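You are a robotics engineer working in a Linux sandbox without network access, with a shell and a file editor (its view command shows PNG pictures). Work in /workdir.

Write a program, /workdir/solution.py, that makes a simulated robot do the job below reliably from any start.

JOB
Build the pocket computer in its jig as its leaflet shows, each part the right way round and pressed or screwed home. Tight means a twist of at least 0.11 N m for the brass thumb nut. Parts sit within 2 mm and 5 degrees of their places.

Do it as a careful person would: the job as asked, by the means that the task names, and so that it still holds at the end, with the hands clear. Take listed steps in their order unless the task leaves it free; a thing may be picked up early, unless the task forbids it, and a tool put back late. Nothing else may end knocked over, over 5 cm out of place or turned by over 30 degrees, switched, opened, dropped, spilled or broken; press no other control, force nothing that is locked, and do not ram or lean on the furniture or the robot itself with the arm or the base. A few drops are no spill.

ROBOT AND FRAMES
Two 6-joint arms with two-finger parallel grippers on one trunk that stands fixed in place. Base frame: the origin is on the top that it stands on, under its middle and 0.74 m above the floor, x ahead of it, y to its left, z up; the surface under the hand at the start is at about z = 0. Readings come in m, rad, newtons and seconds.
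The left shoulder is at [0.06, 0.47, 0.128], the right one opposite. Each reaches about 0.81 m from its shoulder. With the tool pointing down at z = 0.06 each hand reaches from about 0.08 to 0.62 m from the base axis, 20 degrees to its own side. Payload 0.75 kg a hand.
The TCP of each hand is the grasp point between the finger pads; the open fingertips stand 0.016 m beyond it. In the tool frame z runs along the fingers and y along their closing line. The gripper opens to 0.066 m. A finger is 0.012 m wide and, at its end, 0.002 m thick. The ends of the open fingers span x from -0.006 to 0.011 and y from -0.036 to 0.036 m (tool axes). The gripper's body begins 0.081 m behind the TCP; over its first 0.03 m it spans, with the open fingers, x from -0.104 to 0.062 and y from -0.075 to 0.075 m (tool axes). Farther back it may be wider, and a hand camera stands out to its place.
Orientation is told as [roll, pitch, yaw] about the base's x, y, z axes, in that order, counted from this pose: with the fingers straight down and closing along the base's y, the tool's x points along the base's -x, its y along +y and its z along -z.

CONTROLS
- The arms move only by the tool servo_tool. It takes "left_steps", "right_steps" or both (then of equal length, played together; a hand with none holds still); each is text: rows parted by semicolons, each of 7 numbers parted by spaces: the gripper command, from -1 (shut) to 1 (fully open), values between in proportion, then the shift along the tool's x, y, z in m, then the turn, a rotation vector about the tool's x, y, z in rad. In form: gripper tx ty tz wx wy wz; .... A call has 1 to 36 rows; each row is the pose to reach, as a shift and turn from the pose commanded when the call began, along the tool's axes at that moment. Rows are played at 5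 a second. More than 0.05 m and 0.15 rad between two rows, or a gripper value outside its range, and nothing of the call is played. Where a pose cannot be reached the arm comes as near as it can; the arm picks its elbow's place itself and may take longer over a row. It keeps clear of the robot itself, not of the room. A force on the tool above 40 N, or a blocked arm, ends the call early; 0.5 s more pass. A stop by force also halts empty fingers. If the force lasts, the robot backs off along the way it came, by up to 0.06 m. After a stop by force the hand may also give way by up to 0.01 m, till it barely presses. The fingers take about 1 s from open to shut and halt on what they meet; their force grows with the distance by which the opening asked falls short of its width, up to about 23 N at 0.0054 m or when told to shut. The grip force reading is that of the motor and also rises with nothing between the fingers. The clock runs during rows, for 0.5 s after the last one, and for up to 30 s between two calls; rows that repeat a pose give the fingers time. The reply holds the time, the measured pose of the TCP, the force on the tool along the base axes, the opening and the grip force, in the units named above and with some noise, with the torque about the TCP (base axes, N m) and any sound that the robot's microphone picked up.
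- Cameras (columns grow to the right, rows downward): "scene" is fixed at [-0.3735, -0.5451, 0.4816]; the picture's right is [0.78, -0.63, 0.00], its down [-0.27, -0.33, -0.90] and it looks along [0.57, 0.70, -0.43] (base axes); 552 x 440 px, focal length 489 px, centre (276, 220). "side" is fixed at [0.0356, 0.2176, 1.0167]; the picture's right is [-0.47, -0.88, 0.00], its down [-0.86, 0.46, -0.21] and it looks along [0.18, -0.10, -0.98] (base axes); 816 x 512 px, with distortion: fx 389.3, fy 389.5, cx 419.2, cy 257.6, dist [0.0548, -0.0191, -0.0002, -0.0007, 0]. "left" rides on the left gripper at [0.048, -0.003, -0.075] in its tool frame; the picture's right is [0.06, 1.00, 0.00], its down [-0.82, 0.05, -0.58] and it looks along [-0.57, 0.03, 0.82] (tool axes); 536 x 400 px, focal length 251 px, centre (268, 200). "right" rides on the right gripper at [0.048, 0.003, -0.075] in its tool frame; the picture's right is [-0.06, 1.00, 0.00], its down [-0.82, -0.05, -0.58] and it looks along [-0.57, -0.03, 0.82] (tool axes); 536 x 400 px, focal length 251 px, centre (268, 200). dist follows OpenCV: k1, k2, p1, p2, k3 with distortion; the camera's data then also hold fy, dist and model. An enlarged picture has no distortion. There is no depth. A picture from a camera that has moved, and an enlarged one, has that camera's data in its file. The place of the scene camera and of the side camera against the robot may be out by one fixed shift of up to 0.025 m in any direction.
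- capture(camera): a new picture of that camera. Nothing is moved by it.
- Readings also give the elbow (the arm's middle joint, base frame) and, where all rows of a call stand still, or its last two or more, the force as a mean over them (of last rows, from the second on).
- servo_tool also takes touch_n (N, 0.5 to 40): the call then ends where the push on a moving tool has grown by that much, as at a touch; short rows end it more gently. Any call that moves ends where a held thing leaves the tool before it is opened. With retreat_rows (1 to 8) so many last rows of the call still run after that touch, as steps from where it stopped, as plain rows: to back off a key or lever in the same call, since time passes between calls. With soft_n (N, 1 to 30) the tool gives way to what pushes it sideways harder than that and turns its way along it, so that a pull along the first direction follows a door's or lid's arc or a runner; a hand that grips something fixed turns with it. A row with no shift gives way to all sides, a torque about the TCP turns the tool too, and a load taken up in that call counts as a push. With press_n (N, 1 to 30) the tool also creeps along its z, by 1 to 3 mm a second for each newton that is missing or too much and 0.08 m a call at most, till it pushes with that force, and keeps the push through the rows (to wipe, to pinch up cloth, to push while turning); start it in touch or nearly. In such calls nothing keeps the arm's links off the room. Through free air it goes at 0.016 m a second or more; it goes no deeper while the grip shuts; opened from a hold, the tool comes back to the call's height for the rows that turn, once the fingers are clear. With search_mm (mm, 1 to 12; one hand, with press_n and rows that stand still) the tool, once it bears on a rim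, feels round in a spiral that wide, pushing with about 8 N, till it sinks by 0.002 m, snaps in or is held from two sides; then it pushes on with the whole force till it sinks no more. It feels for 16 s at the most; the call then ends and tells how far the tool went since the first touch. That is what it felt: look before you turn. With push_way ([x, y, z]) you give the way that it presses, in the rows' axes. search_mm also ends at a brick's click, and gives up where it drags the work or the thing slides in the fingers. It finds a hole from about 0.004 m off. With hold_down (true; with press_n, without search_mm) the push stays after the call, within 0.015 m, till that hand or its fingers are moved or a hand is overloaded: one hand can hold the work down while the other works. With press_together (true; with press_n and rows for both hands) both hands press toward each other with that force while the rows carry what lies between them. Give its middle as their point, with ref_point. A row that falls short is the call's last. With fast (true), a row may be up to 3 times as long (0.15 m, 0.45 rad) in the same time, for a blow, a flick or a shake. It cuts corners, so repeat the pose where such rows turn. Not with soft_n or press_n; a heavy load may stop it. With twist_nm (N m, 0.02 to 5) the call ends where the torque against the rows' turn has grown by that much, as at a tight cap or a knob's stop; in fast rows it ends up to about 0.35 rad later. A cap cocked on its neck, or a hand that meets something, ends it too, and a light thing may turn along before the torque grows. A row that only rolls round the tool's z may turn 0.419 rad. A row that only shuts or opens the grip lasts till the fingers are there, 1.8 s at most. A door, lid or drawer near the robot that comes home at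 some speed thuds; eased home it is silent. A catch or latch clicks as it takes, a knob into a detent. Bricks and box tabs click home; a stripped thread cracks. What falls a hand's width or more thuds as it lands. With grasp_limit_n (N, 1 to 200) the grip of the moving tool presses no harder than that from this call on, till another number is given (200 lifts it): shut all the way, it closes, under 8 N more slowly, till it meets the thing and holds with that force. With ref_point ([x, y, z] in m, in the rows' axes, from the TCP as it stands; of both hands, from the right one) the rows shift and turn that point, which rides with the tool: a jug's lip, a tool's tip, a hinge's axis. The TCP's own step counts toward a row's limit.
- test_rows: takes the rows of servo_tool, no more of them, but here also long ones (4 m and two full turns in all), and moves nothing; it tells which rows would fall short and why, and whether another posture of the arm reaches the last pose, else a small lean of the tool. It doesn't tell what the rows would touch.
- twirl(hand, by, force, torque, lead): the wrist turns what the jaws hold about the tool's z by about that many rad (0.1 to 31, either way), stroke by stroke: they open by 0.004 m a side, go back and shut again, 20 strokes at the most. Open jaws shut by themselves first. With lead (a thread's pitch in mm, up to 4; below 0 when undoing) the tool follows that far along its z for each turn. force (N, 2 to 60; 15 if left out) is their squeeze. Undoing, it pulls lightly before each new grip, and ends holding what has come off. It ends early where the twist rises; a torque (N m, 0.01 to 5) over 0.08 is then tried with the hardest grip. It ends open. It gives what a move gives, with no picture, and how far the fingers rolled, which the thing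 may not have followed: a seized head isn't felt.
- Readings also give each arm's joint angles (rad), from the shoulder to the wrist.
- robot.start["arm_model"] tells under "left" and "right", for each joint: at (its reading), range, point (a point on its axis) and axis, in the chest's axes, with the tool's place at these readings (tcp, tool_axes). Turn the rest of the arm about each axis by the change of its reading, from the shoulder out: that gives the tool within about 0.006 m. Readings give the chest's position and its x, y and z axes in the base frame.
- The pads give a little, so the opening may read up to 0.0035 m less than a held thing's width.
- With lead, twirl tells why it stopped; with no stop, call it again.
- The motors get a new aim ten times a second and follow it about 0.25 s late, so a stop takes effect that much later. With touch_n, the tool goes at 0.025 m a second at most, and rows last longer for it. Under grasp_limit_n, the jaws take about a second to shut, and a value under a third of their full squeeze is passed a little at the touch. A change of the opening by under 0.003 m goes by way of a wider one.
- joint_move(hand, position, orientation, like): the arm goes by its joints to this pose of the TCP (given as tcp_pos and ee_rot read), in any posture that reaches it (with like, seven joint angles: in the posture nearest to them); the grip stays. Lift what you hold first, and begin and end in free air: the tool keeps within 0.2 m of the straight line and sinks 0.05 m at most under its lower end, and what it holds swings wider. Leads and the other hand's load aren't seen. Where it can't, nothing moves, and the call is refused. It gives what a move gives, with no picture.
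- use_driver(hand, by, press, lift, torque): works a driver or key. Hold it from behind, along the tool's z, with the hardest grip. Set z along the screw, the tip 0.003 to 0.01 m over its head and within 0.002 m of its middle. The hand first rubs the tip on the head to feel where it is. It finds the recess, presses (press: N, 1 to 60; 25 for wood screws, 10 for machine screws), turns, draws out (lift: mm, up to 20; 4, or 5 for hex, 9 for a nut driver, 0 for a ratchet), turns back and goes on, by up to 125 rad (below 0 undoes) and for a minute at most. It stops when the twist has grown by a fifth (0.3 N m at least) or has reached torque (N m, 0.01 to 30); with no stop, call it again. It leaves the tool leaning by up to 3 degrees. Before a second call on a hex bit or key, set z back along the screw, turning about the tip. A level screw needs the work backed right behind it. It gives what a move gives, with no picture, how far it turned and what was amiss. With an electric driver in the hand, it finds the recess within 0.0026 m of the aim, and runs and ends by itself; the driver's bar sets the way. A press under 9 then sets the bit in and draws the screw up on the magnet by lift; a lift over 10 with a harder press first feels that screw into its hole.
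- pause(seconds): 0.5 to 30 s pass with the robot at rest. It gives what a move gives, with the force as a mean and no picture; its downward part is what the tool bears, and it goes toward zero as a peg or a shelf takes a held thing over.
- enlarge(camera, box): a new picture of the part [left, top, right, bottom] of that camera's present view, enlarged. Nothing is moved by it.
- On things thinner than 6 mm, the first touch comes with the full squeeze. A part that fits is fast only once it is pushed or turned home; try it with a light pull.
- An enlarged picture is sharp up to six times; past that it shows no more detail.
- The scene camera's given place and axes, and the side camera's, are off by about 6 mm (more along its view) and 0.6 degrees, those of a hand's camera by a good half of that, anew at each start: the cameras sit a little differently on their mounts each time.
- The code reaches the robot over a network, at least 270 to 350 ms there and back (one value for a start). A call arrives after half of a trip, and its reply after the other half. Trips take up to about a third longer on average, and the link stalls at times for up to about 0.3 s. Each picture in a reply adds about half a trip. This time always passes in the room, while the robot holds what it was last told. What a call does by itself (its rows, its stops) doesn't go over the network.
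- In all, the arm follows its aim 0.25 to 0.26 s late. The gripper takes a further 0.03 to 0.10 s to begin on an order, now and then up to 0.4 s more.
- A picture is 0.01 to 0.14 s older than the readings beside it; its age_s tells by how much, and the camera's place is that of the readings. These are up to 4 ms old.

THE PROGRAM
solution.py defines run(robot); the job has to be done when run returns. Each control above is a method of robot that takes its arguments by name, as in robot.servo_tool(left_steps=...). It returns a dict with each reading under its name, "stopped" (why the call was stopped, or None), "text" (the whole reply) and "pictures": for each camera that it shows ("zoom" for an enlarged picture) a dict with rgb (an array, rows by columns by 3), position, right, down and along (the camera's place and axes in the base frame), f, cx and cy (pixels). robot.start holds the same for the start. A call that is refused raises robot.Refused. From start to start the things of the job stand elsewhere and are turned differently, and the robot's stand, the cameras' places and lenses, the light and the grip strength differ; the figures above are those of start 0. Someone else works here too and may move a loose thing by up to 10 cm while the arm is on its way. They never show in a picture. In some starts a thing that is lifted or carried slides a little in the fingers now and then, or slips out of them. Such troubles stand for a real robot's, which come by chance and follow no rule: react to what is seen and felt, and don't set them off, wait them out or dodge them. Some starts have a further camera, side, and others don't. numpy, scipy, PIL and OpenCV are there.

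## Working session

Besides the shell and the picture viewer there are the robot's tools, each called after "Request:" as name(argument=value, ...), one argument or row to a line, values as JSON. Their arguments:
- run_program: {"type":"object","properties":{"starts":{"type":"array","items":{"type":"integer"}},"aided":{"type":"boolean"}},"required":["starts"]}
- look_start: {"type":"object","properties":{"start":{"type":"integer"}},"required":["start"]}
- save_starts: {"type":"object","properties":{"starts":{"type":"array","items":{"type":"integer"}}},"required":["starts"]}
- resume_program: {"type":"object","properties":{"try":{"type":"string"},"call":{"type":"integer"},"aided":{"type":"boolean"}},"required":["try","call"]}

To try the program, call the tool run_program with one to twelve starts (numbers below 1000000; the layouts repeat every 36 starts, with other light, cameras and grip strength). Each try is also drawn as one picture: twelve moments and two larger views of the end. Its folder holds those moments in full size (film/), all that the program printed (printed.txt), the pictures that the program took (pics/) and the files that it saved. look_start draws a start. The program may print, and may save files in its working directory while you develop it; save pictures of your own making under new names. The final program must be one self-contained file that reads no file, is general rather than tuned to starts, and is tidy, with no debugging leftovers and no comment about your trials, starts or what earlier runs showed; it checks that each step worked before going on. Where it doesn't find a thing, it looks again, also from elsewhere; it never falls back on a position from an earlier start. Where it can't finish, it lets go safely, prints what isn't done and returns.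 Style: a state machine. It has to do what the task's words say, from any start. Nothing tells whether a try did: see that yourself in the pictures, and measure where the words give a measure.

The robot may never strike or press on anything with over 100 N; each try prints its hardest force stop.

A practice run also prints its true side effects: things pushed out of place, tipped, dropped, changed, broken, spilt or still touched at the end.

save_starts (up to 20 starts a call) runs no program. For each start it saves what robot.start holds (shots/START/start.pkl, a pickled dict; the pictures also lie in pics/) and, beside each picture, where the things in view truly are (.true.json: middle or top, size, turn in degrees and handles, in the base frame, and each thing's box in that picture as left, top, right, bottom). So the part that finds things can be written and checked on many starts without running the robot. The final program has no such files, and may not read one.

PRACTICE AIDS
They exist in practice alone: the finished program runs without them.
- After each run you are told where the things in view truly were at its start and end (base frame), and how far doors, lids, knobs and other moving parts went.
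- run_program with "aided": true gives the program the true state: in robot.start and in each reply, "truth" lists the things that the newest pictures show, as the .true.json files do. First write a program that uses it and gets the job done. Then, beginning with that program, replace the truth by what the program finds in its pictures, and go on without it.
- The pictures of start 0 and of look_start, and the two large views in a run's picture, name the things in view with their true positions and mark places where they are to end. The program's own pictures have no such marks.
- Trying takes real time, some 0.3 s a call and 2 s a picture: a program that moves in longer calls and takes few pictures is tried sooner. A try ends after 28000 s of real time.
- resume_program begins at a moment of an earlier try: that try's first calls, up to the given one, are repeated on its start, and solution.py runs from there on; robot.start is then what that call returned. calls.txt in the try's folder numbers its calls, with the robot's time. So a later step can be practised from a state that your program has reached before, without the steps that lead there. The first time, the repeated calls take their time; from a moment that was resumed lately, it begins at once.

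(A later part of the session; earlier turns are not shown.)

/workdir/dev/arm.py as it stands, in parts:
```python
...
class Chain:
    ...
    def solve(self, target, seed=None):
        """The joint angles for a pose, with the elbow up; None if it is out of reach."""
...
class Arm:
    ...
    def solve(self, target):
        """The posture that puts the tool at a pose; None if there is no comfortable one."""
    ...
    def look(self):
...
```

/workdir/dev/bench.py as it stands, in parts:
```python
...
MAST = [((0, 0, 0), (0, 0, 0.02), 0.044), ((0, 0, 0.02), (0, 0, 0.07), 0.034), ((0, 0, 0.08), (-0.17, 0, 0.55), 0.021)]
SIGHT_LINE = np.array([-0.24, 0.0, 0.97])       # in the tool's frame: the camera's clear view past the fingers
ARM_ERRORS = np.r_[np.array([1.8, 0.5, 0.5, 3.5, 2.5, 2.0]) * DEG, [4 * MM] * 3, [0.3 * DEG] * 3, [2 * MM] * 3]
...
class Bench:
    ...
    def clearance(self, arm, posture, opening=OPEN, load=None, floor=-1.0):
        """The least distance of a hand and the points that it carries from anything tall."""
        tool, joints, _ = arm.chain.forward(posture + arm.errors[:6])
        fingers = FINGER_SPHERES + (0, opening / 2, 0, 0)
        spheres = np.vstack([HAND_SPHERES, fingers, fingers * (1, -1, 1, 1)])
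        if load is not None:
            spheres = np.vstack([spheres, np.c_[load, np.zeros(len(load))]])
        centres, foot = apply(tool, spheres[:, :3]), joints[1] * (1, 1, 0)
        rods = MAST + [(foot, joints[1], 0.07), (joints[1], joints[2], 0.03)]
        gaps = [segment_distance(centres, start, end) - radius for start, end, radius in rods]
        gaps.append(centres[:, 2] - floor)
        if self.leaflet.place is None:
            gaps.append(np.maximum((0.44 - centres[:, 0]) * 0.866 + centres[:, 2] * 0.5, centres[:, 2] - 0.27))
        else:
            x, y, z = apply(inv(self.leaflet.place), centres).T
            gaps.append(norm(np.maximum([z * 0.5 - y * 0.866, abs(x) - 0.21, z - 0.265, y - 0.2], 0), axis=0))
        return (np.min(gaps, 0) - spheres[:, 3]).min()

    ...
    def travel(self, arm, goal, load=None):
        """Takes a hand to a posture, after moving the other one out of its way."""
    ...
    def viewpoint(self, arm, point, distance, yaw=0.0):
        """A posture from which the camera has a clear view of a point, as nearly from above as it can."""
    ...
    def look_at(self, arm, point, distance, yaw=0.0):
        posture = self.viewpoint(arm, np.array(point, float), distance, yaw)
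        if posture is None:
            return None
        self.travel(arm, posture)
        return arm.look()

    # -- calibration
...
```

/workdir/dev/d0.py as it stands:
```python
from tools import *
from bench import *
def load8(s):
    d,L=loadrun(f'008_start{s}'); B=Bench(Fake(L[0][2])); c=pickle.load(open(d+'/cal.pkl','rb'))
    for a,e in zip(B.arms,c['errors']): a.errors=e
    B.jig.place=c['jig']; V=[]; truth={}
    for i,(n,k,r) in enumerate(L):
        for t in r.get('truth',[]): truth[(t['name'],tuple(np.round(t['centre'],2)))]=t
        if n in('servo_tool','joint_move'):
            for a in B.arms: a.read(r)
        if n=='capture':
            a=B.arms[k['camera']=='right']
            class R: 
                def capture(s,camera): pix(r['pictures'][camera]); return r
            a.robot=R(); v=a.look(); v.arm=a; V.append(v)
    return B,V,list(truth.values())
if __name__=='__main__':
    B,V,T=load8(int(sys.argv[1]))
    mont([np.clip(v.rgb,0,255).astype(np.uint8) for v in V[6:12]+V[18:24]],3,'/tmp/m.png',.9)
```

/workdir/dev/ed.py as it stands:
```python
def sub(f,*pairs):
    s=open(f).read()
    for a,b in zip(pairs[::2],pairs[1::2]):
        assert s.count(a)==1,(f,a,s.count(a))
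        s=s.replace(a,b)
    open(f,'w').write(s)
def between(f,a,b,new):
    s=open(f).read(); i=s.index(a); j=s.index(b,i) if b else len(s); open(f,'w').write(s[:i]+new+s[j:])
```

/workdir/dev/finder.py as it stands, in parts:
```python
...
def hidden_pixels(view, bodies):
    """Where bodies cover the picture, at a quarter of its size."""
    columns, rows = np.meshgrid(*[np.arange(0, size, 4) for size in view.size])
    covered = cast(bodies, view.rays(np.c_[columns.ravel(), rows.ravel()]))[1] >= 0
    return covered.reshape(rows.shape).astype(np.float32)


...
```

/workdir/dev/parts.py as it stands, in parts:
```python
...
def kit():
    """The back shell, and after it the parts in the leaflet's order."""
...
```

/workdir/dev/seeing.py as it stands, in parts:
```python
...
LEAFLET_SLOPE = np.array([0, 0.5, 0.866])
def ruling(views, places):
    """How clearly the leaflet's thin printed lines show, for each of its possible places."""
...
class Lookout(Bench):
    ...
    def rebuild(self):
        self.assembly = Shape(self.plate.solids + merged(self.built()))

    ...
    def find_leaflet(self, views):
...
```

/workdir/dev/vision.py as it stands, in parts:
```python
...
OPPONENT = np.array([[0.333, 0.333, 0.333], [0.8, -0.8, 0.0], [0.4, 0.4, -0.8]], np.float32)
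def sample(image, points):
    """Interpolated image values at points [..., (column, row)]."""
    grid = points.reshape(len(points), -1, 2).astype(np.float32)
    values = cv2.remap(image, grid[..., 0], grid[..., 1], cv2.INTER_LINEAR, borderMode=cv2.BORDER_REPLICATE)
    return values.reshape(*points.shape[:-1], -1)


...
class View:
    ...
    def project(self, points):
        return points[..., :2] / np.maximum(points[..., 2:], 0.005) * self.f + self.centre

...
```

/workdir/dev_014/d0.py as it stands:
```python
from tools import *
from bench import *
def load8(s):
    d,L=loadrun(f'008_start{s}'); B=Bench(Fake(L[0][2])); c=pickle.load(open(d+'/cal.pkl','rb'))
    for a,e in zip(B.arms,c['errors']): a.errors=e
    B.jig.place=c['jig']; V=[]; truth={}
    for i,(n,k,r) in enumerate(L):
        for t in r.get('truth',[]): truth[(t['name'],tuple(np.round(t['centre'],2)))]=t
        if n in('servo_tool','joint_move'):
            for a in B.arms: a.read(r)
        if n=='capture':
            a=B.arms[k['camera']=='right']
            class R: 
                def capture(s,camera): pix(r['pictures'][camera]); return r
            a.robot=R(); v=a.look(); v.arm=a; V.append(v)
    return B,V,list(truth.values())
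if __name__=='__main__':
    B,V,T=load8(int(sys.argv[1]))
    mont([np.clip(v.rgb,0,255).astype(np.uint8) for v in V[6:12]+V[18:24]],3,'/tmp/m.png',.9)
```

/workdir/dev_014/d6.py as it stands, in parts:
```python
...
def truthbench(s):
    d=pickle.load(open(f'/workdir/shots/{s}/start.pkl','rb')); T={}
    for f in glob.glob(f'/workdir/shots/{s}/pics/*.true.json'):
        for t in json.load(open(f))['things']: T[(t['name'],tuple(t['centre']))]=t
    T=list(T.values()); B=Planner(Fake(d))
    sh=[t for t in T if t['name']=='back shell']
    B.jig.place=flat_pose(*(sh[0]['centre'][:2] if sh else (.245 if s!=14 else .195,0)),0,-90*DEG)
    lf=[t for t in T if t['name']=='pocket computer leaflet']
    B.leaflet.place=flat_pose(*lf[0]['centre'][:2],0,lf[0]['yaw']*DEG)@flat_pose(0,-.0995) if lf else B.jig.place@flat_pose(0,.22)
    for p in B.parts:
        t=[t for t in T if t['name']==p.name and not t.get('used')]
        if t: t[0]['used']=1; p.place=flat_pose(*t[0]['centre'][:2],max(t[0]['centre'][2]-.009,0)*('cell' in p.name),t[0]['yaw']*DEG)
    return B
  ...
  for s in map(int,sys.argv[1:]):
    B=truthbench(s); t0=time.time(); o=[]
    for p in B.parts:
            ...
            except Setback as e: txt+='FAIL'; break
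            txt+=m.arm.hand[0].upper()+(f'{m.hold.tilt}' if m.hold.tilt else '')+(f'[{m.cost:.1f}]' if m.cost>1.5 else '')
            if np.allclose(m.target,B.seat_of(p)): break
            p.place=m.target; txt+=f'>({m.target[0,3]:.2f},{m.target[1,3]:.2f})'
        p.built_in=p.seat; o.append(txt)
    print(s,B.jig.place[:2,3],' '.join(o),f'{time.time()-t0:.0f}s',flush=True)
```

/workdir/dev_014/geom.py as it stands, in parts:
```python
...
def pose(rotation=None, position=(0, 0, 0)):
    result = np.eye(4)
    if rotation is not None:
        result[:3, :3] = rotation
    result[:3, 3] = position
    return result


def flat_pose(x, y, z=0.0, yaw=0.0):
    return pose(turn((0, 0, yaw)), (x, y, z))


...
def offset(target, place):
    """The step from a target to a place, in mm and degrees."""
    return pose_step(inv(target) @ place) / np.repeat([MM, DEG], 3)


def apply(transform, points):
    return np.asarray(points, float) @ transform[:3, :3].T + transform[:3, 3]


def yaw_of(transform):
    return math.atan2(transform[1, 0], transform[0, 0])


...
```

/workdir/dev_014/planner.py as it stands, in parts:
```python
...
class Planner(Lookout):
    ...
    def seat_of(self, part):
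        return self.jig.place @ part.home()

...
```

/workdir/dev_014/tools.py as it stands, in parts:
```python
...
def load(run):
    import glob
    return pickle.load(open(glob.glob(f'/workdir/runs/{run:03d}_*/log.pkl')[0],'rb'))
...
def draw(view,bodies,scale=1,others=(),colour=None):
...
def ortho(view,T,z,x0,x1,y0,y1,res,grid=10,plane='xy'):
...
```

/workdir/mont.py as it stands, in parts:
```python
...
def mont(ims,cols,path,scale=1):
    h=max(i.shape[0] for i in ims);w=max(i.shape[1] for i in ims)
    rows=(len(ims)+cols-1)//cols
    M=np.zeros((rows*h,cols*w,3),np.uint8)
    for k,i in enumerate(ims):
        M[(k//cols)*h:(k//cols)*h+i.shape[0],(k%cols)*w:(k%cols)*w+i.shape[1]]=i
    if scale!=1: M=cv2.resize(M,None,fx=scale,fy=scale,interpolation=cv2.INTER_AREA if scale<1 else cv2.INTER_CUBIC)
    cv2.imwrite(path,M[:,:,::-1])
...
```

```bash
cd /workdir/dev; cat > l1.py <<'E'
from d6 import *
for s in range(36):
    B=truthbench(s); o=[]
    for p in B.parts:
        if p.place is None: o.append('?'+p.name[-5:]); continue
        c=apply(inv(B.leaflet.place)@p.place,p.shape.middle); m=apply(inv(B.leaflet.place)@p.place,p.shape.corners)[:,1].max()
        if c[1]>-.07: o.append(f'{p.name.split()[-1][:5]}({c[0]*1e3:.0f},{c[1]*1e3:.0f},{yaw_of(inv(B.leaflet.place)@p.place)/DEG:.0f}°)')
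    print(s,offset(B.jig.place,B.leaflet.place)[[0,1,5]].round(),*o)
E
python l1.py
```

```text
0 [ 99. 228.  -2.] modul(249,-68,-23°) cell(-88,-50,-144°)
1 [ 14. 223.   2.] cell(-257,14,169°)
2 [ 48. 210.   2.] speak(277,-46,-168°) unit(-298,-64,15°)
3 [-54. 216.   0.] sink(137,-34,-59°) unit(-232,-56,177°)
4 [ -0. 230.   1.] sink(221,-41,31°) cell(-254,50,119°) cell(-52,-35,15°)
5 [ 88. 213.   5.] cell(-53,-8,9°) unit(-358,-26,146°)
6 [-36. 208.   0.] speak(180,-68,-160°) unit(312,-46,86°)
7 [ -0. 220.   0.] cell(43,-67,88°) unit(240,15,-16°)
8 [ -0. 220.   0.] unit(330,13,-112°)
9 [ 68. 223.  -1.] sink(91,-38,0°) speak(282,-68,-123°) cell(151,-44,-30°) unit(-323,-38,151°)
10 [ 80. 237.   2.] unit(-337,30,-4°)
11 [ -0. 220.   0.] cell(-40,-38,-36°) nut(104,-45,-161°)
12 [-29. 228.  -2.] modul(307,-6,-88°) speak(426,-37,-106°) cell(83,-48,94°)
13 [  9. 222.   2.] cell(43,-50,-40°) cell(-337,-36,15°)
14 [  0. 220.   0.] sink(143,-56,4°) unit(270,-54,-42°)
15 [ -0. 220.   0.] nut(144,-17,142°) unit(-189,-69,-8°) unit(335,-25,-91°)
16 [-22. 242.   0.] modul(-18,-53,114°) unit(283,-39,79°)
17 [-58. 218.   0.]
18 [ 55. 219.  -1.] cell(-37,-34,-27°)
19 [ 24. 238.  -2.] cell(-68,-54,-115°) cell(9,-46,2°) nut(195,-26,-116°)
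20 [ 72. 218.   3.] cell(-4,-25,-53°) unit(-329,-69,4°)
21 [-37. 234.   1.] modul(263,54,158°) cell(103,-48,-114°)
22 [-74. 221.   4.] modul(312,9,-138°)
23 [ -0. 220.   0.] nut(98,-40,106°)
24 [ -0. 220.   0.] cell(0,-53,122°) nut(80,-44,-130°) unit(-300,-35,121°)
25 [ -0. 220.   0.] speak(144,-62,44°) nut(101,-48,96°)
26 [ 42. 240.   0.] speak(57,-44,138°)
27 [ 61. 229.   1.] cell(26,-61,89°) unit(-336,-58,137°)
28 [-51. 234.   3.]
29 [ -9. 221.   4.] unit(-307,21,-94°)
30 [-107.  233.   -2.] cell(38,-55,36°) unit(315,-52,9°)
31 [ 39. 219.  -2.] modul(272,-34,107°) cell(-57,-59,122°) unit(134,-69,1°)
32 [-55. 233.  -2.] cell(-30,-17,-167°) unit(319,-15,-44°)
33 [ 23. 235.  -1.]
34 [  7. 205.   1.] cell(-265,46,-122°) unit(-222,-70,1°) unit(247,-68,-18°)
35 [ 10. 230.   3.] modul(-68,-49,2°) cell(-295,26,75°)
```

```bash
cd /workdir/dev; cat > l2.py <<'E'
from tools import *
from job import *
import json
def loadck(d):
    f=sorted(glob.glob(d+'/ck/[0-9]*.pkl'),key=lambda f:int(os.path.basename(f)[:-4]))[0]
    B=pickle.load(open(f,'rb'))[2]; B.views=pickle.load(open(B.views,'rb'))
    for v in B.views: v.rgb=v.rgb.astype(np.float32); v.image=v.rgb@OPPONENT.T
    return B
if __name__=='__main__':
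    ims=[]
    for s in (1,13):
        B=loadck(f'/workdir/runs/014_start{s}'); print(len(B.views))
        ims+=[draw(v,[(B.leaflet.shape,inv(v.place)@B.leaflet.place)],1) for v in B.views[3:6]+B.views[9:12]]
    mont(ims,3,'/tmp/m.png',.8)
E
python l2.py
```

```text
12
12
```

View /tmp/m.png

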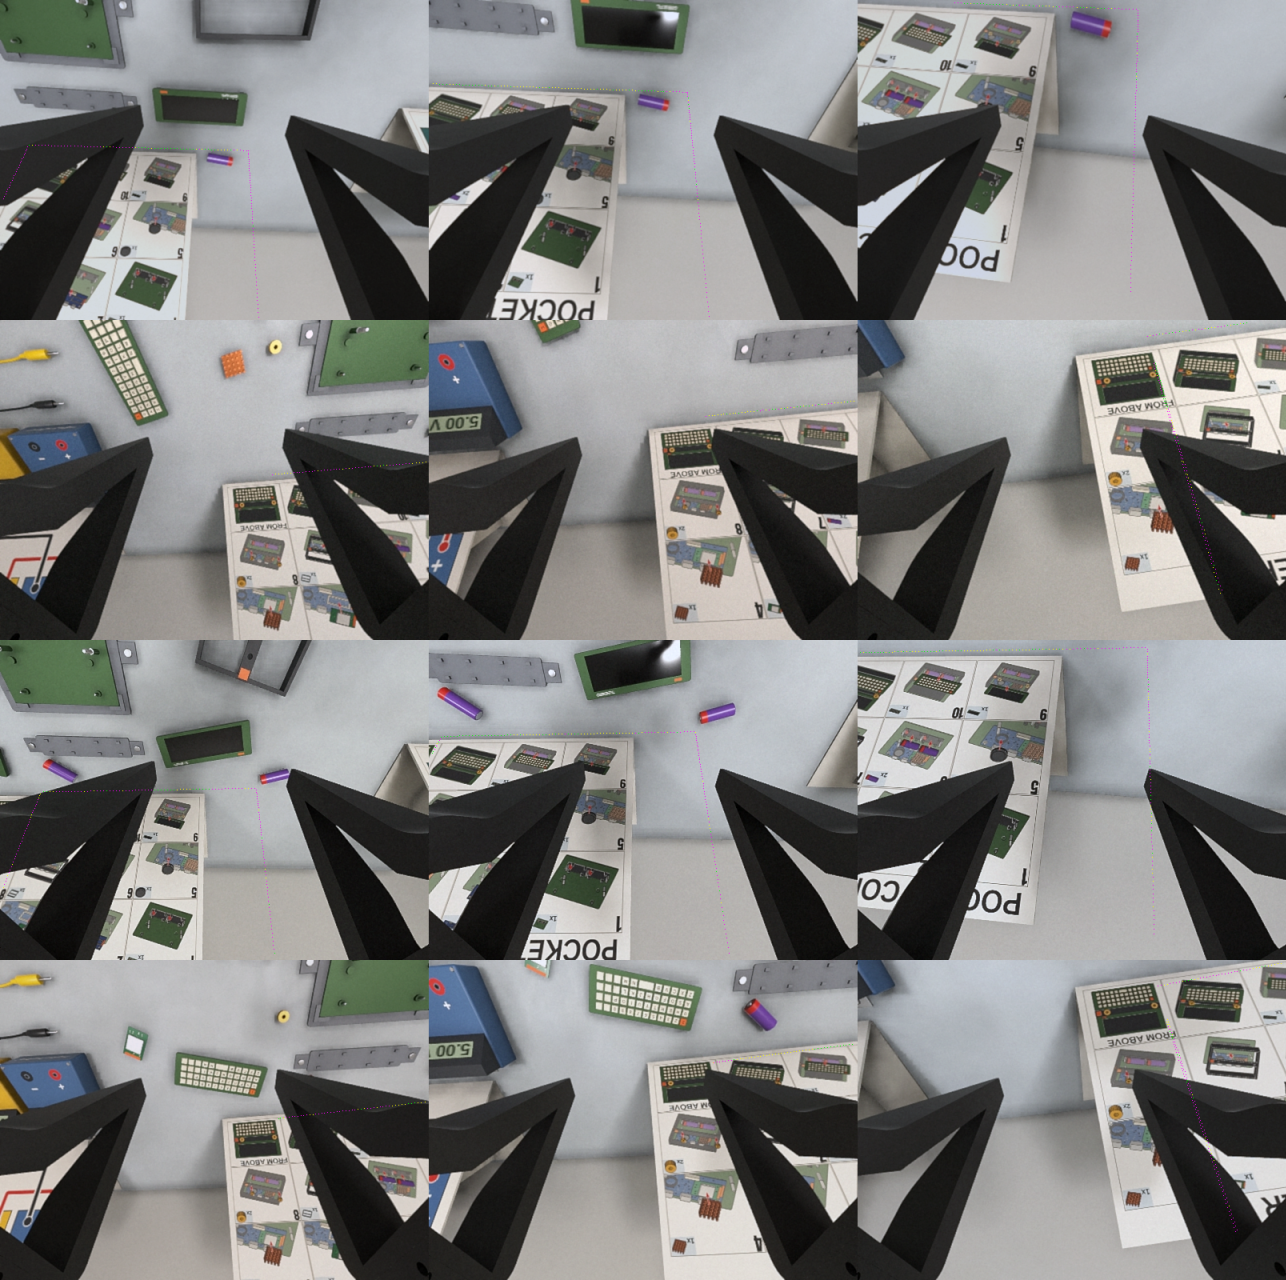

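```bash
cd /workdir/dev; python - <<'E'
from ed import *
between('seeing.py','def ruling','def merged','''def ruling(views, places):
    """How clearly the leaflet's thin lines and the dark pictures between them show, for each of its possible places."""
    rows = [(x, 0, 0) + LEAFLET_SLOPE * h for h in (6, 93, 180, 267) for x in np.linspace(-190, 190, 20)]
    columns = [(x, 0, 0) + LEAFLET_SLOPE * h for x in np.linspace(-201, 201, 5) for h in np.linspace(15, 260, 16)]
    lines = np.array(rows + columns) * MM
    across = np.array([LEAFLET_SLOPE] * len(rows) + [(1, 0, 0)] * len(columns)) * 4 * MM
    pictures = np.array([(x + dx, 0, 0) + LEAFLET_SLOPE * (h + dh) for x in (-151, -50, 50, 151) for h in (42, 129, 216)
                         for dx in (-15, 0, 15) for dh in (-8, 8)]) * MM
    total = np.zeros(len(places))
    for view in views:
        grey = np.log(cv2.GaussianBlur(view.image[..., 0], (0, 0), 0.7).clip(1) + 10)
        grey[cv2.resize(hidden_pixels(view, [view.fingers]), view.size) > 0] = 0
        grey[[0, -1]], grey[:, [0, -1]] = 0, 0
        seen = inv(view.place) @ places
        rotations, shifts = seen[:, :3, :3].transpose(0, 2, 1), seen[:, None, :3, 3]
        left, line, right, picture = (sample(grey, view.project(points @ rotations + shifts))[..., 0]
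                                      for points in (lines - across, lines, lines + across, pictures))
        darker, lighter = np.minimum(left, right), np.maximum(left, right)
        total += ((np.clip(darker - line, 0, 0.04) - np.clip(line - lighter, 0, 0.04)) * (darker > 4.9)).sum(1) / 0.04
        total += (np.clip((5.0 - picture) / 0.15, -1, 1) * (picture > 2.5)).sum(1)
    return total


''')
E
cat > l3.py <<'E'
import d0
from l2 import *
d0.Bench=Lookout
def truthleaf(s,T=()):
    T=list(T)+[t for f in glob.glob(f'/workdir/shots/{s}/pics/*.true.json') for t in json.load(open(f))['things']]
    lf=[t for t in T if 'leaflet' in t['name']]
    return flat_pose(*lf[0]['centre'][:2],0,lf[0]['yaw']*DEG)@flat_pose(0,-.0995) if lf else None
def cases():
    for s in (0,1,4,14,21,30):
        B,V,T=d0.load8(s); B.views=V[6:12]+V[18:24]; B.leaflet.place=None; yield s,B,T
    for s in (1,2,7,13):
        B=loadck(f'/workdir/runs/014_start{s}'); B.leaflet.place=None; B.shell,*B.parts=kit(); B.rebuild()
        L=pickle.load(open(f'/workdir/runs/014_start{s}/log.pkl','rb')); T={}
        for c in L[:70]:
            for t in c[2].get('truth',[]): T[(t['name'],tuple(np.round(t['centre'],2)))]=t
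        yield s,B,list(T.values())
if __name__=='__main__':
  for s,B,T in cases():
    t0=time.time(); B.find_leaflet(B.views); P=truthleaf(s,T); pl=B.leaflet.place
    print(s,round(B.leaflet.score),offset(P,pl) if P is not None else offset(B.jig.place,pl),ruling(B.views,np.array([pl@flat_pose(x*.1005,0) for x in(-1,0,1)])),round(time.time()-t0,1))
E
python l3.py
```

```text
0 605 [-3.18  2.25  0.    0.    0.    1.19] [402.49 604.84 478.02] 1.3
1 631 [-7.91 -0.73  0.    0.    0.    0.22] [420.   631.31 494.8 ] 1.3
4 649 [ -4.05 -10.3    0.     0.     0.     0.75] [441.84 649.21 518.71] 1.2
14 161 [778.57 134.27   0.     0.     0.    -8.05] [113.11 160.96  66.47] 1.3
21 318 [ 0.98 22.53  0.    0.    0.    8.03] [172.67 317.98 274.53] 1.3
30 475 [2.28 0.33 0.   0.   0.   0.94] [361.09 474.69 401.52] 1.3
1 451 [-2.58 -4.85  0.    0.    0.   -0.4 ] [331.86 451.46 314.13] 1.3
2 506 [ 1.64 -4.92  0.    0.    0.   -0.47] [283.66 506.43 355.27] 1.2
7 425 [631.46 110.72   0.     0.     0.    -5.11] [317.9  425.28 288.17] 1.3
13 368 [-10.57   6.28   0.     0.     0.     1.97] [214.3  367.91 239.08] 1.2
```

```bash
cd /workdir/dev; sed -i "s/if 'leaflet' in t\['name'\]/if 'pocket computer leaflet'==t['name']/" l3.py; cat > l4.py <<'E'
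from l3 import *
ims=[]
for s,B,T in cases():
    if s in (14,21,7):
        B.find_leaflet(B.views); P=truthleaf(s,T); print(s,offset(B.jig.place,B.leaflet.place),P is not None and offset(B.jig.place,P))
        ims+=[draw(v,[(B.leaflet.shape,inv(v.place)@B.leaflet.place)],1) for v in B.views[4:6]+B.views[10:12]]
mont(ims,4,'/tmp/m.png',.7)
import collections
c=collections.defaultdict(list)
for s in range(36):
    for f in glob.glob(f'/workdir/shots/{s}/pics/*.true.json'):
        for t in json.load(open(f))['things']:
            if t['foot_top_z'][1]>.045: c[t['name']].append((*t['centre'],*t['size'],t['yaw']))
for k,v in c.items(): print(k,len(v),np.min(v,0),np.max(v,0))
E
python l4.py
```

```text
14 [ 32.83 232.3    0.     0.     0.    -7.75] [-52.22 210.13   0.     0.     0.     6.3 ]
21 [-34.52 249.7    0.     0.     0.     9.  ] [-35.13 227.16   0.     0.     0.     0.97]
7 [-111.63  215.32    0.      0.      0.     -5.75] [-118.41  222.22    0.      0.      0.     -6.64]
pocket computer leaflet 112 [  0.53  -0.08   0.13   0.42   0.19   0.27 -92.  ] [  0.59   0.2    0.13   0.42   0.19   0.27 -85.  ]
dock leaflet 32 [  0.4    0.74   0.13   0.42   0.19   0.27 -90.  ] [  0.45   0.74   0.13   0.42   0.19   0.27 -90.  ]
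```

View /tmp/m.png

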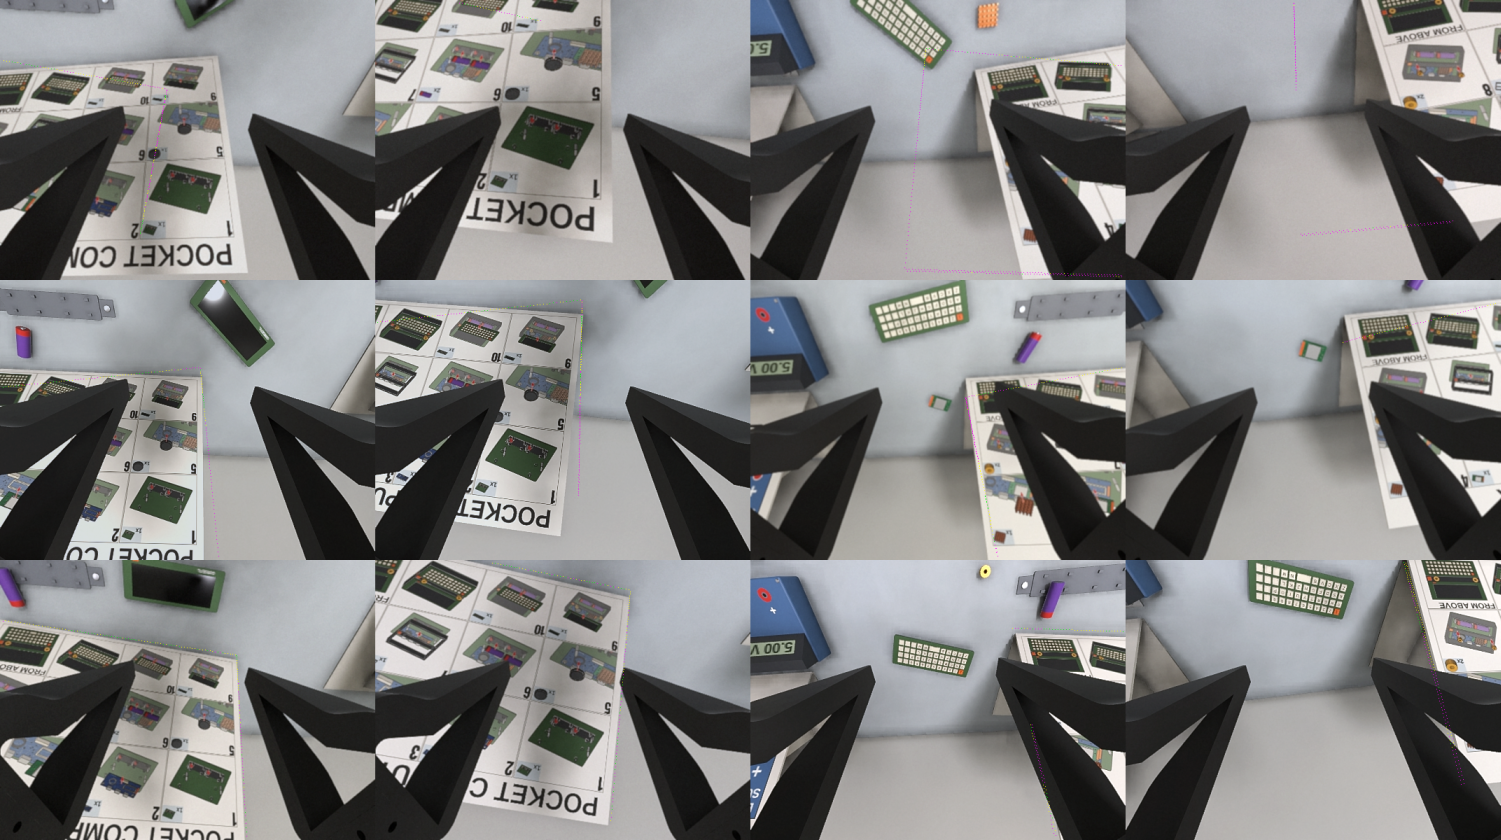

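```bash
cd /workdir/dev; python - <<'E'
from ed import *
between('seeing.py','    def find_leaflet','    # -- loose parts','''    def find_leaflet(self, views):
        """Searches the space behind the jig for the leaflet, ever closer round the best places so far."""
        random = np.random.default_rng(0)
        trials = random.uniform((-0.2, 0.16, -12 * DEG), (0.2, 0.3, 12 * DEG), (8000, 3))
        for width in (1.0, 0.7, 0.4, 0.2, 0.1):
            places = np.array([self.jig.place @ flat_pose(x, y, 0, yaw) for x, y, yaw in trials])
            scores = ruling(views, places)
            best = trials[np.argsort(-scores)[:int(60 * width)]]
            trials = random.choice(best, 1500) + random.normal(size=(1500, 3)) * (8 * MM, 6 * MM, 2 * DEG) * width
        self.leaflet.score = scores.max()  # dev
        if scores.max() > 100:
            self.leaflet.place = places[scores.argmax()]

''')
E
python l3.py
```

```text
0 639 [-4.22  2.74  0.    0.    0.    1.28] [412.26 639.13 515.12] 2.7
1 655 [-7.22 -0.23  0.    0.    0.    0.35] [435.01 654.56 517.26] 2.8
4 659 [-4.03 -9.83  0.    0.    0.    0.45] [450.86 659.06 527.66] 2.8
14 502 [1.97 5.06 0.   0.   0.   0.64] [310.13 502.07 364.75] 2.8
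21 574 [-2.22  4.14  0.    0.    0.   -0.51] [386.61 574.11 460.11] 2.7
30 586 [-0.08  0.77  0.    0.    0.    0.22] [435.   585.86 494.21] 2.7
1 475 [-1.92 -4.73  0.    0.    0.   -0.03] [346.92 475.16 326.09] 2.8
2 509 [ 0.61 -5.42  0.    0.    0.   -0.3 ] [283.01 508.76 357.62] 3.0
7 475 [ 3.97 -9.34  0.    0.    0.   -0.91] [373.74 474.74 350.35] 2.8
13 377 [-10.49   5.71   0.     0.     0.     2.23] [220.18 376.74 240.64] 2.8
```

```bash
cd /workdir/dev; cat > l5.py <<'E'
from l3 import *
import d6
rows=[]
for s in range(36):
    B=d6.truthbench(s); T=[t for f in glob.glob(f'/workdir/shots/{s}/pics/*.true.json') for t in json.load(open(f))['things']]
    if not any(t['name']=='back shell' for t in T): continue
    J=B.jig.place[:2,3]
    far=[(p.name.split()[-1][:5],*((p.place[:2,3]-J)*1e3).round().astype(int)) for p in B.parts if p.place is not None and abs(p.place[1,3]-J[1])>.32]
    print(s,J,{t['name'][:6]:tuple(((t['centre'][:2]-J)*1e3).round().astype(int).tolist()) for t in T if 'plug' in t['name'] and 'green' not in t['name']},str(far).replace('np.int64',''))
ims=[]
for s,B,T in cases():
    if s in (13,21,7):
        P=pose(None,B.jig.place[:3,3]); ims+=[ortho(v,inv(v.place)@P,0,-100,400,-650,-250,1,50) for v in B.views[8:11]]
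mont(ims,3,'/tmp/m.png',.9)
E
python l5.py
```

```text
0 [0.24 0.15] {'yellow': (-4, -458), 'black ': (60, -483), 'red ba': (-70, -438)} [('board', (69), (-324)), ('modul', (151), (-345)), ('speak', (-136), (-413))]
1 [0.24 0.  ] {'red ba': (-70, -438), 'yellow': (-4, -458), 'black ': (60, -483)} [('unit', (23), (-347))]
2 [0.24 0.  ] {'black ': (60, -483), 'yellow': (-4, -458), 'red ba': (-70, -438)} [('speak', (173), (-327)), ('nut', (-48), (-357))]
3 [0.24 0.1 ] {'red ba': (-70, -438), 'yellow': (-4, -458), 'black ': (60, -483)} [('modul', (-18), (-355)), ('nut', (-104), (-400))]
4 [0.24 0.  ] {'red ba': (-70, -438), 'yellow': (-4, -458), 'black ': (60, -483)} [('modul', (-82), (-341))]
5 [0.24 0.  ] {'black ': (60, -483), 'yellow': (-4, -458), 'red ba': (-70, -438)} []
6 [0.24 0.  ] {'black ': (60, -483), 'yellow': (-4, -458), 'red ba': (-70, -438)} [('nut', (102), (-352))]
9 [0.24 0.  ] {'yellow': (-4, -458), 'black ': (60, -483), 'red ba': (-70, -438)} [('speak', (150), (-349)), ('nut', (-15), (-325))]
10 [0.24 0.  ] {'black ': (60, -483), 'yellow': (-4, -458), 'red ba': (-70, -438)} [('modul', (-33), (-360)), ('sink', (63), (-398)), ('nut', (-11), (-402))]
12 [0.24 0.  ] {'yellow': (-4, -458), 'black ': (60, -483), 'red ba': (-70, -438)} [('speak', (176), (-395))]
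13 [0.24 0.  ] {'yellow': (-4, -458), 'red ba': (-70, -438), 'black ': (60, -483)} [('modul', (86), (-349)), ('cell', (174), (326))]
16 [0.24 0.  ] {'black ': (60, -483), 'yellow': (-4, -458), 'red ba': (-70, -438)} [('speak', (30), (-398))]
17 [0.24 0.  ] {'yellow': (-4, -458), 'red ba': (-70, -438), 'black ': (60, -483)} [('nut', (54), (-363))]
18 [0.24 0.  ] {'black ': (60, -483), 'yellow': (-4, -458), 'red ba': (-70, -438)} [('modul', (9), (-332)), ('speak', (-100), (-371))]
19 [0.24 0.  ] {'yellow': (-4, -458), 'black ': (60, -483), 'red ba': (-70, -438)} []
20 [0.24 0.  ] {'black ': (60, -483), 'yellow': (-4, -458), 'red ba': (-70, -438)} []
21 [0.24 0.  ] {'yellow': (-4, -458), 'red ba': (-70, -438), 'black ': (60, -483)} []
22 [0.24 0.  ] {'black ': (60, -483), 'yellow': (-4, -458), 'red ba': (-70, -438)} [('unit', (143), (-362))]
26 [0.24 0.  ] {'yellow': (-4, -458), 'black ': (60, -483), 'red ba': (-70, -438)} [('modul', (1), (-324)), ('unit', (104), (-339))]
27 [0.24 0.  ] {'red ba': (-70, -438), 'yellow': (-4, -458), 'black ': (60, -483)} [('speak', (-38), (-365)), ('unit', (126), (-342))]
28 [0.24 0.1 ] {'yellow': (-4, -458), 'black ': (60, -483), 'red ba': (-70, -438)} [('board', (-54), (-326)), ('modul', (109), (-357))]
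29 [0.24 0.05] {'yellow': (-4, -458), 'red ba': (-70, -438), 'black ': (60, -483)} [('modul', (-150), (-339)), ('speak', (150), (-347))]
30 [0.2 0.1] {'black ': (60, -483), 'yellow': (-4, -458), 'red ba': (-70, -438)} [('board', (-167), (-342))]
31 [0.24 0.1 ] {'yellow': (-4, -458), 'black ': (60, -483), 'red ba': (-70, -438)} [('speak', (-178), (-429)), ('nut', (41), (-329))]
32 [0.24 0.  ] {'yellow': (-4, -458), 'red ba': (-70, -438), 'black ': (60, -483)} [('modul', (-146), (-360)), ('nut', (-29), (-350))]
33 [0.24 0.  ] {'black ': (60, -483), 'yellow': (-4, -458), 'red ba': (-70, -438)} [('speak', (-59), (-321)), ('unit', (59), (-341))]
34 [0.24 0.05] {'black ': (60, -483), 'yellow': (-4, -458), 'red ba': (-70, -438)} [('speak', (-35), (-342))]
35 [0.24 0.  ] {'yellow': (-4, -458), 'red ba': (-70, -438), 'black ': (60, -483)} [('speak', (5), (-401))]
```

View /tmp/m.png

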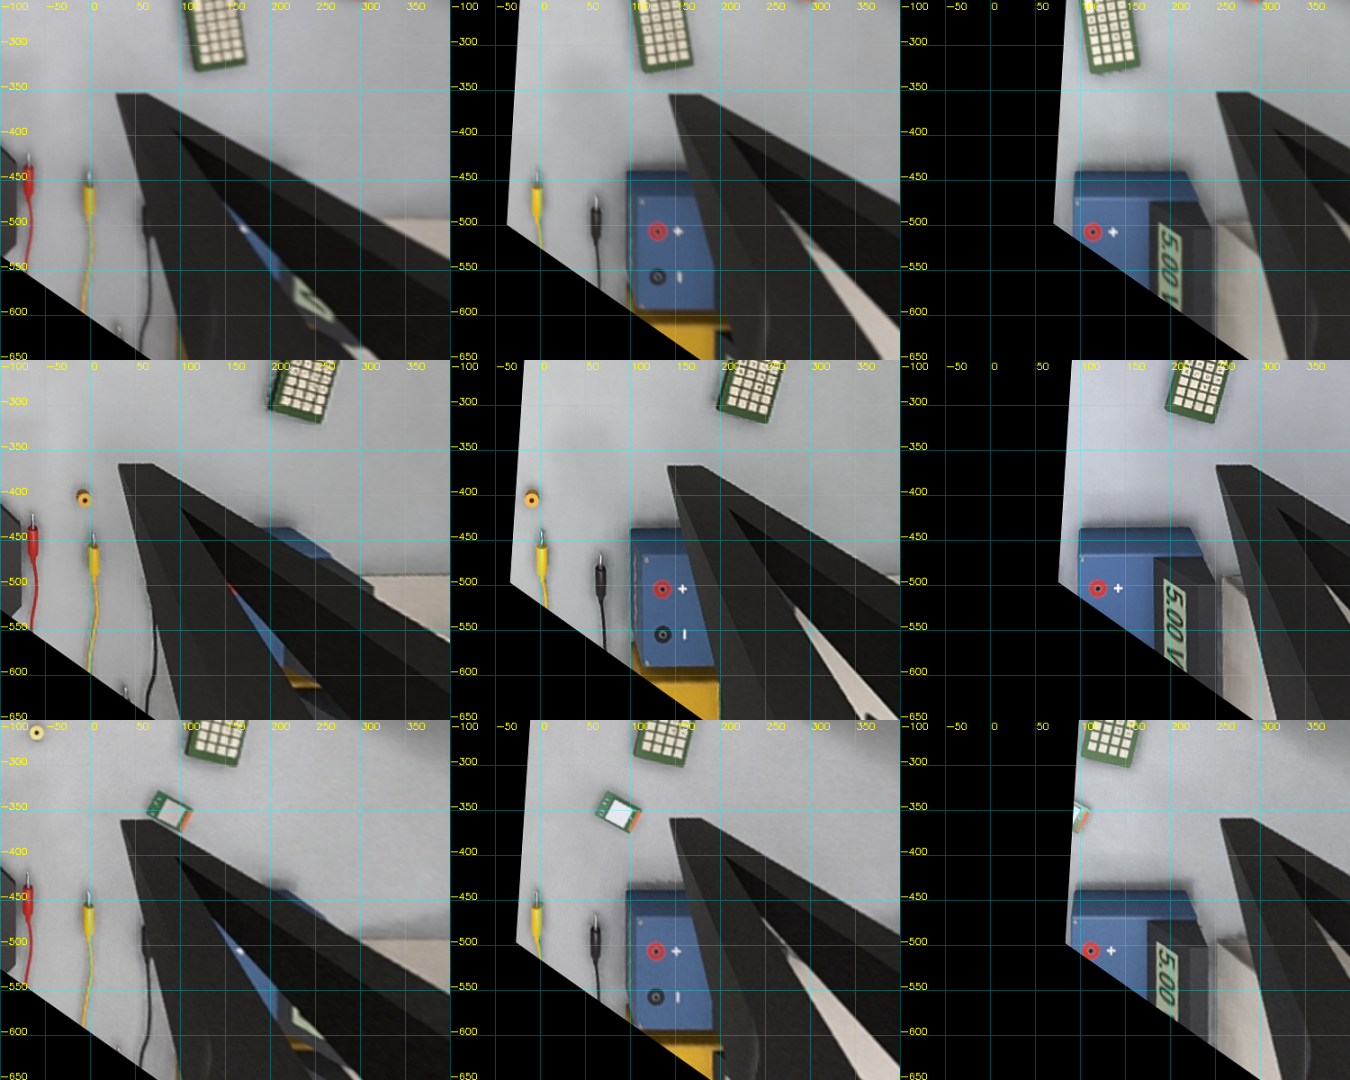

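```bash
cd /workdir/dev; python - <<'E'
from ed import *
sub('bench.py','''SIGHT_LINE =''','''NEIGHBOURS = np.array([[(437, 95, 0), (600, 215, 42)], [(437, 160, 0), (600, 215, 78)], [(490, 235, 0), (900, 430, 270)],
                       [(-900, 55, 0), (-530, 300, 270)]]) * MM      # boxes round the bench's other gear, from the jig
SIGHT_LINE =''',
'''rods = MAST + [(foot, joints[1], 0.07), (joints[1], joints[2], 0.03)]''',
'''rods = MAST + [(foot, foot + 0.027 * UP, 0.11), (foot, joints[1], 0.055), (joints[1], joints[2], 0.03)]''',
'''        if self.leaflet.place is None:
            gaps''','''        if self.jig.place is not None:
            points = apply(inv(self.jig.place), centres)
            gaps += [norm(points - np.clip(points, low, high), axis=1) for low, high in NEIGHBOURS]
        if self.leaflet.place is None:
            gaps''',
'''        posture = self.viewpoint(arm, np.array(point, float), distance, yaw)
        if posture is None:
            return None
        self.travel(arm, posture)
        return arm.look()
''','''        """A picture of a point; None if the arm cannot get a view of it."""
        try:
            self.travel(arm, self.viewpoint(arm, np.array(point, float), distance, yaw))
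        except Setback:
            return None
        return arm.look()
''')
sub('d6.py',"lf=[t for t in T if t['name']=='pocket computer leaflet']","lf=[t for t in T if t['name']=='pocket computer leaflet']; B.known=bool(sh and lf)",
"B=truthbench(s); t0","B=truthbench(s)\n    if not B.known: continue\n    t0",
"""            txt+=m.arm""","""            room=B.clearance(m.arm,m.arm.solve(m.source@m.hold.tool),m.hold.opening)
            txt+=(f'<r{room*1e3:.0f}>' if room<.015 else '')+m.arm""","if np.allclose(m.target,B.seat_of(p)): break","if not m.relay: break","o.append(txt)","o+=[txt]*(len(txt)>6)")
E
(python d6.py $(seq 0 17) > /tmp/a.txt &  python d6.py $(seq 18 35) > /tmp/b.txt; wait); cat /tmp/a.txt /tmp/b.txt
```

```text
0 [0.24 0.15] boar:R[2.7]>(0.12,-0.06)L modu:R10[3.5]>(-0.12,-0.02)L10 spea:R[2.6]>(0.08,0.04)L unit:L-10 10s
1 [0.24 0.  ] cell:L10 cell:<r12>L 1s
2 [0.24 0.  ]  1s
3 [0.24 0.1 ] boar:R10 modu:R[2.7]>(0.10,0.02)L sink:<r11>L-10[2.0] spea:R10 cell:L10 unit:R10 2s
4 [0.24 0.  ] modu:<r13>R20[3.5] cell:FAIL cell:<r12>L10[1.7] 2s
5 [0.24 0.  ] cell:FAIL 1s
6 [0.24 0.  ]  1s
9 [0.24 0.  ]  1s
10 [0.24 0.  ] cell:L-10[2.2] 1s
12 [0.24 0.  ] spea:R-10 nut:<r7>L[2.7] 3s
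13 [0.24 0.  ]  1s
16 [0.24 0.  ]  1s
17 [0.24 0.  ]  1s
18 [0.24 0.  ] spea:R20[2.9] cell:R-10 4s
19 [0.24 0.  ] cell:R-10 nut:<r12>R 1s
20 [0.24 0.  ] cell:<r13>R-10 1s
21 [0.24 0.  ] boar:<r-3>R30[13.4]>(-0.12,-0.02)R10 modu:FAIL cell:<r14>R 3s
22 [0.24 0.  ] unit:<r7>R10[3.1] 2s
26 [0.24 0.  ]  1s
27 [0.24 0.  ]  1s
28 [0.24 0.1 ] boar:R10 modu:R[2.5]>(0.11,-0.04)L sink:L10 nut:FAIL unit:R10 7s
29 [0.24 0.05] modu:R10[1.7] cell:L[10.6] nut:R[2.5]>(0.13,0.02)L 4s
30 [0.2 0.1] boar:R10 modu:R10[3.5]>(-0.12,-0.02)L10 nut:R[2.5]>(0.10,-0.04)L unit:R-10 7s
31 [0.24 0.1 ] modu:R[2.5]>(0.12,0.02)L sink:R20[2.8] spea:<r14>R10[1.5] nut:FAIL unit:R10 11s
32 [0.24 0.  ] modu:FAIL cell:<r-4>L20[11.9] cell:R10 2s
33 [0.24 0.  ] cell:L10[3.9] 2s
34 [0.24 0.05] modu:R10[1.7] sink:R10 cell:L20[2.8] nut:R[2.5]>(0.13,0.02)L 4s
35 [0.24 0.  ]  1s
```

```bash
cd /workdir; rm -f resume.txt; ls; wc -l dev/{geom,solids,vision,models,arm,finder,bench,parts,seeing,planner,handling,job,harness}.py; cat solution.py
```

```text
__pycache__
dev
dev_014
ds
mont.py
ovm.py
pics
runs
shots
show.sh
solution.py
start0
tab.py
    73 dev/geom.py
   118 dev/solids.py
   172 dev/vision.py
   120 dev/models.py
   261 dev/arm.py
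   119 dev/finder.py
   209 dev/bench.py
    84 dev/parts.py
   158 dev/seeing.py
   124 dev/planner.py
   339 dev/handling.py
   191 dev/job.py
    74 dev/harness.py
  2042 total
import sys; sys.path.insert(0,'/workdir/dev')
from harness import *
class X(Job):
    def watch_work(self):
        r=super().watch_work(); truth(self.part.name); return r
    def inspect(self):
        try: super().inspect()
        finally: truth(self.part.name)
    def entered(self,place):
        if self.part.fastening==THREAD and self.in_hand is None:
            m=inv(self.seat_of(self.part))@place
            return norm(m[:2,3])<.007 and place[2,3]>.02
        return super().entered(place)
    def on_recover(self):
        if self.part.fastening==THREAD and getattr(self,'screwing',False):
            self.in_hand=None; self.arm.set_opening(.025); self.withdraw(); self.screwing=False
            self.part.built_in=self.part.home(); self.part.place=None; self.rebuild(); return State.NEXT_PART
        return super().on_recover()
    def screw(self):
        a=self.arm; self.part.place=self.seat_of(self.part); first=self.part is self.parts[7]; self.screwing=True
        if self.in_hand is None:
            a.ask_opening(.025)
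            self.go(raised(self.seat_of(self.part)@self.move.hold.tool,.02)); self.resight(1,.3)
            self.go(raised(self.seat_of(self.part)@self.move.hold.tool,.012)); self.resight(1,.3)
        def roll(t,tag):
            try: a.roll(t)
            except Setback as e:
                note('stop',e); a.set_opening(.025); a.commanded(); return False
            note(tag,t,'lag',1e3*(t-a.clockwise*a.posture[5]),a); truth(self.part.name); return True
        for k in range(2 if first else 9):
            self.regrip(5)
            all(roll(t,f'light{k}') for t in (0,STROKE))
        for f in ((8,12,16,200) if first else (200,)):
            self.regrip(f)
            for t in ((.01,.02,.03,.04,.06,.1,.2,.4,.8) if first else (.01,.02,.03,.04,.05,.06,.08,.1,.13,.16,.2,.25,.3,.4,.5,.7,1,1.5,2,3)):
                if not roll(t-STROKE,f'tight{f}'): break
        self.screwing=False
def prepare(B,state):
    B.parts[1].landmark=False; B.rebuild()
def run(robot): play(robot,X,prepare)
```

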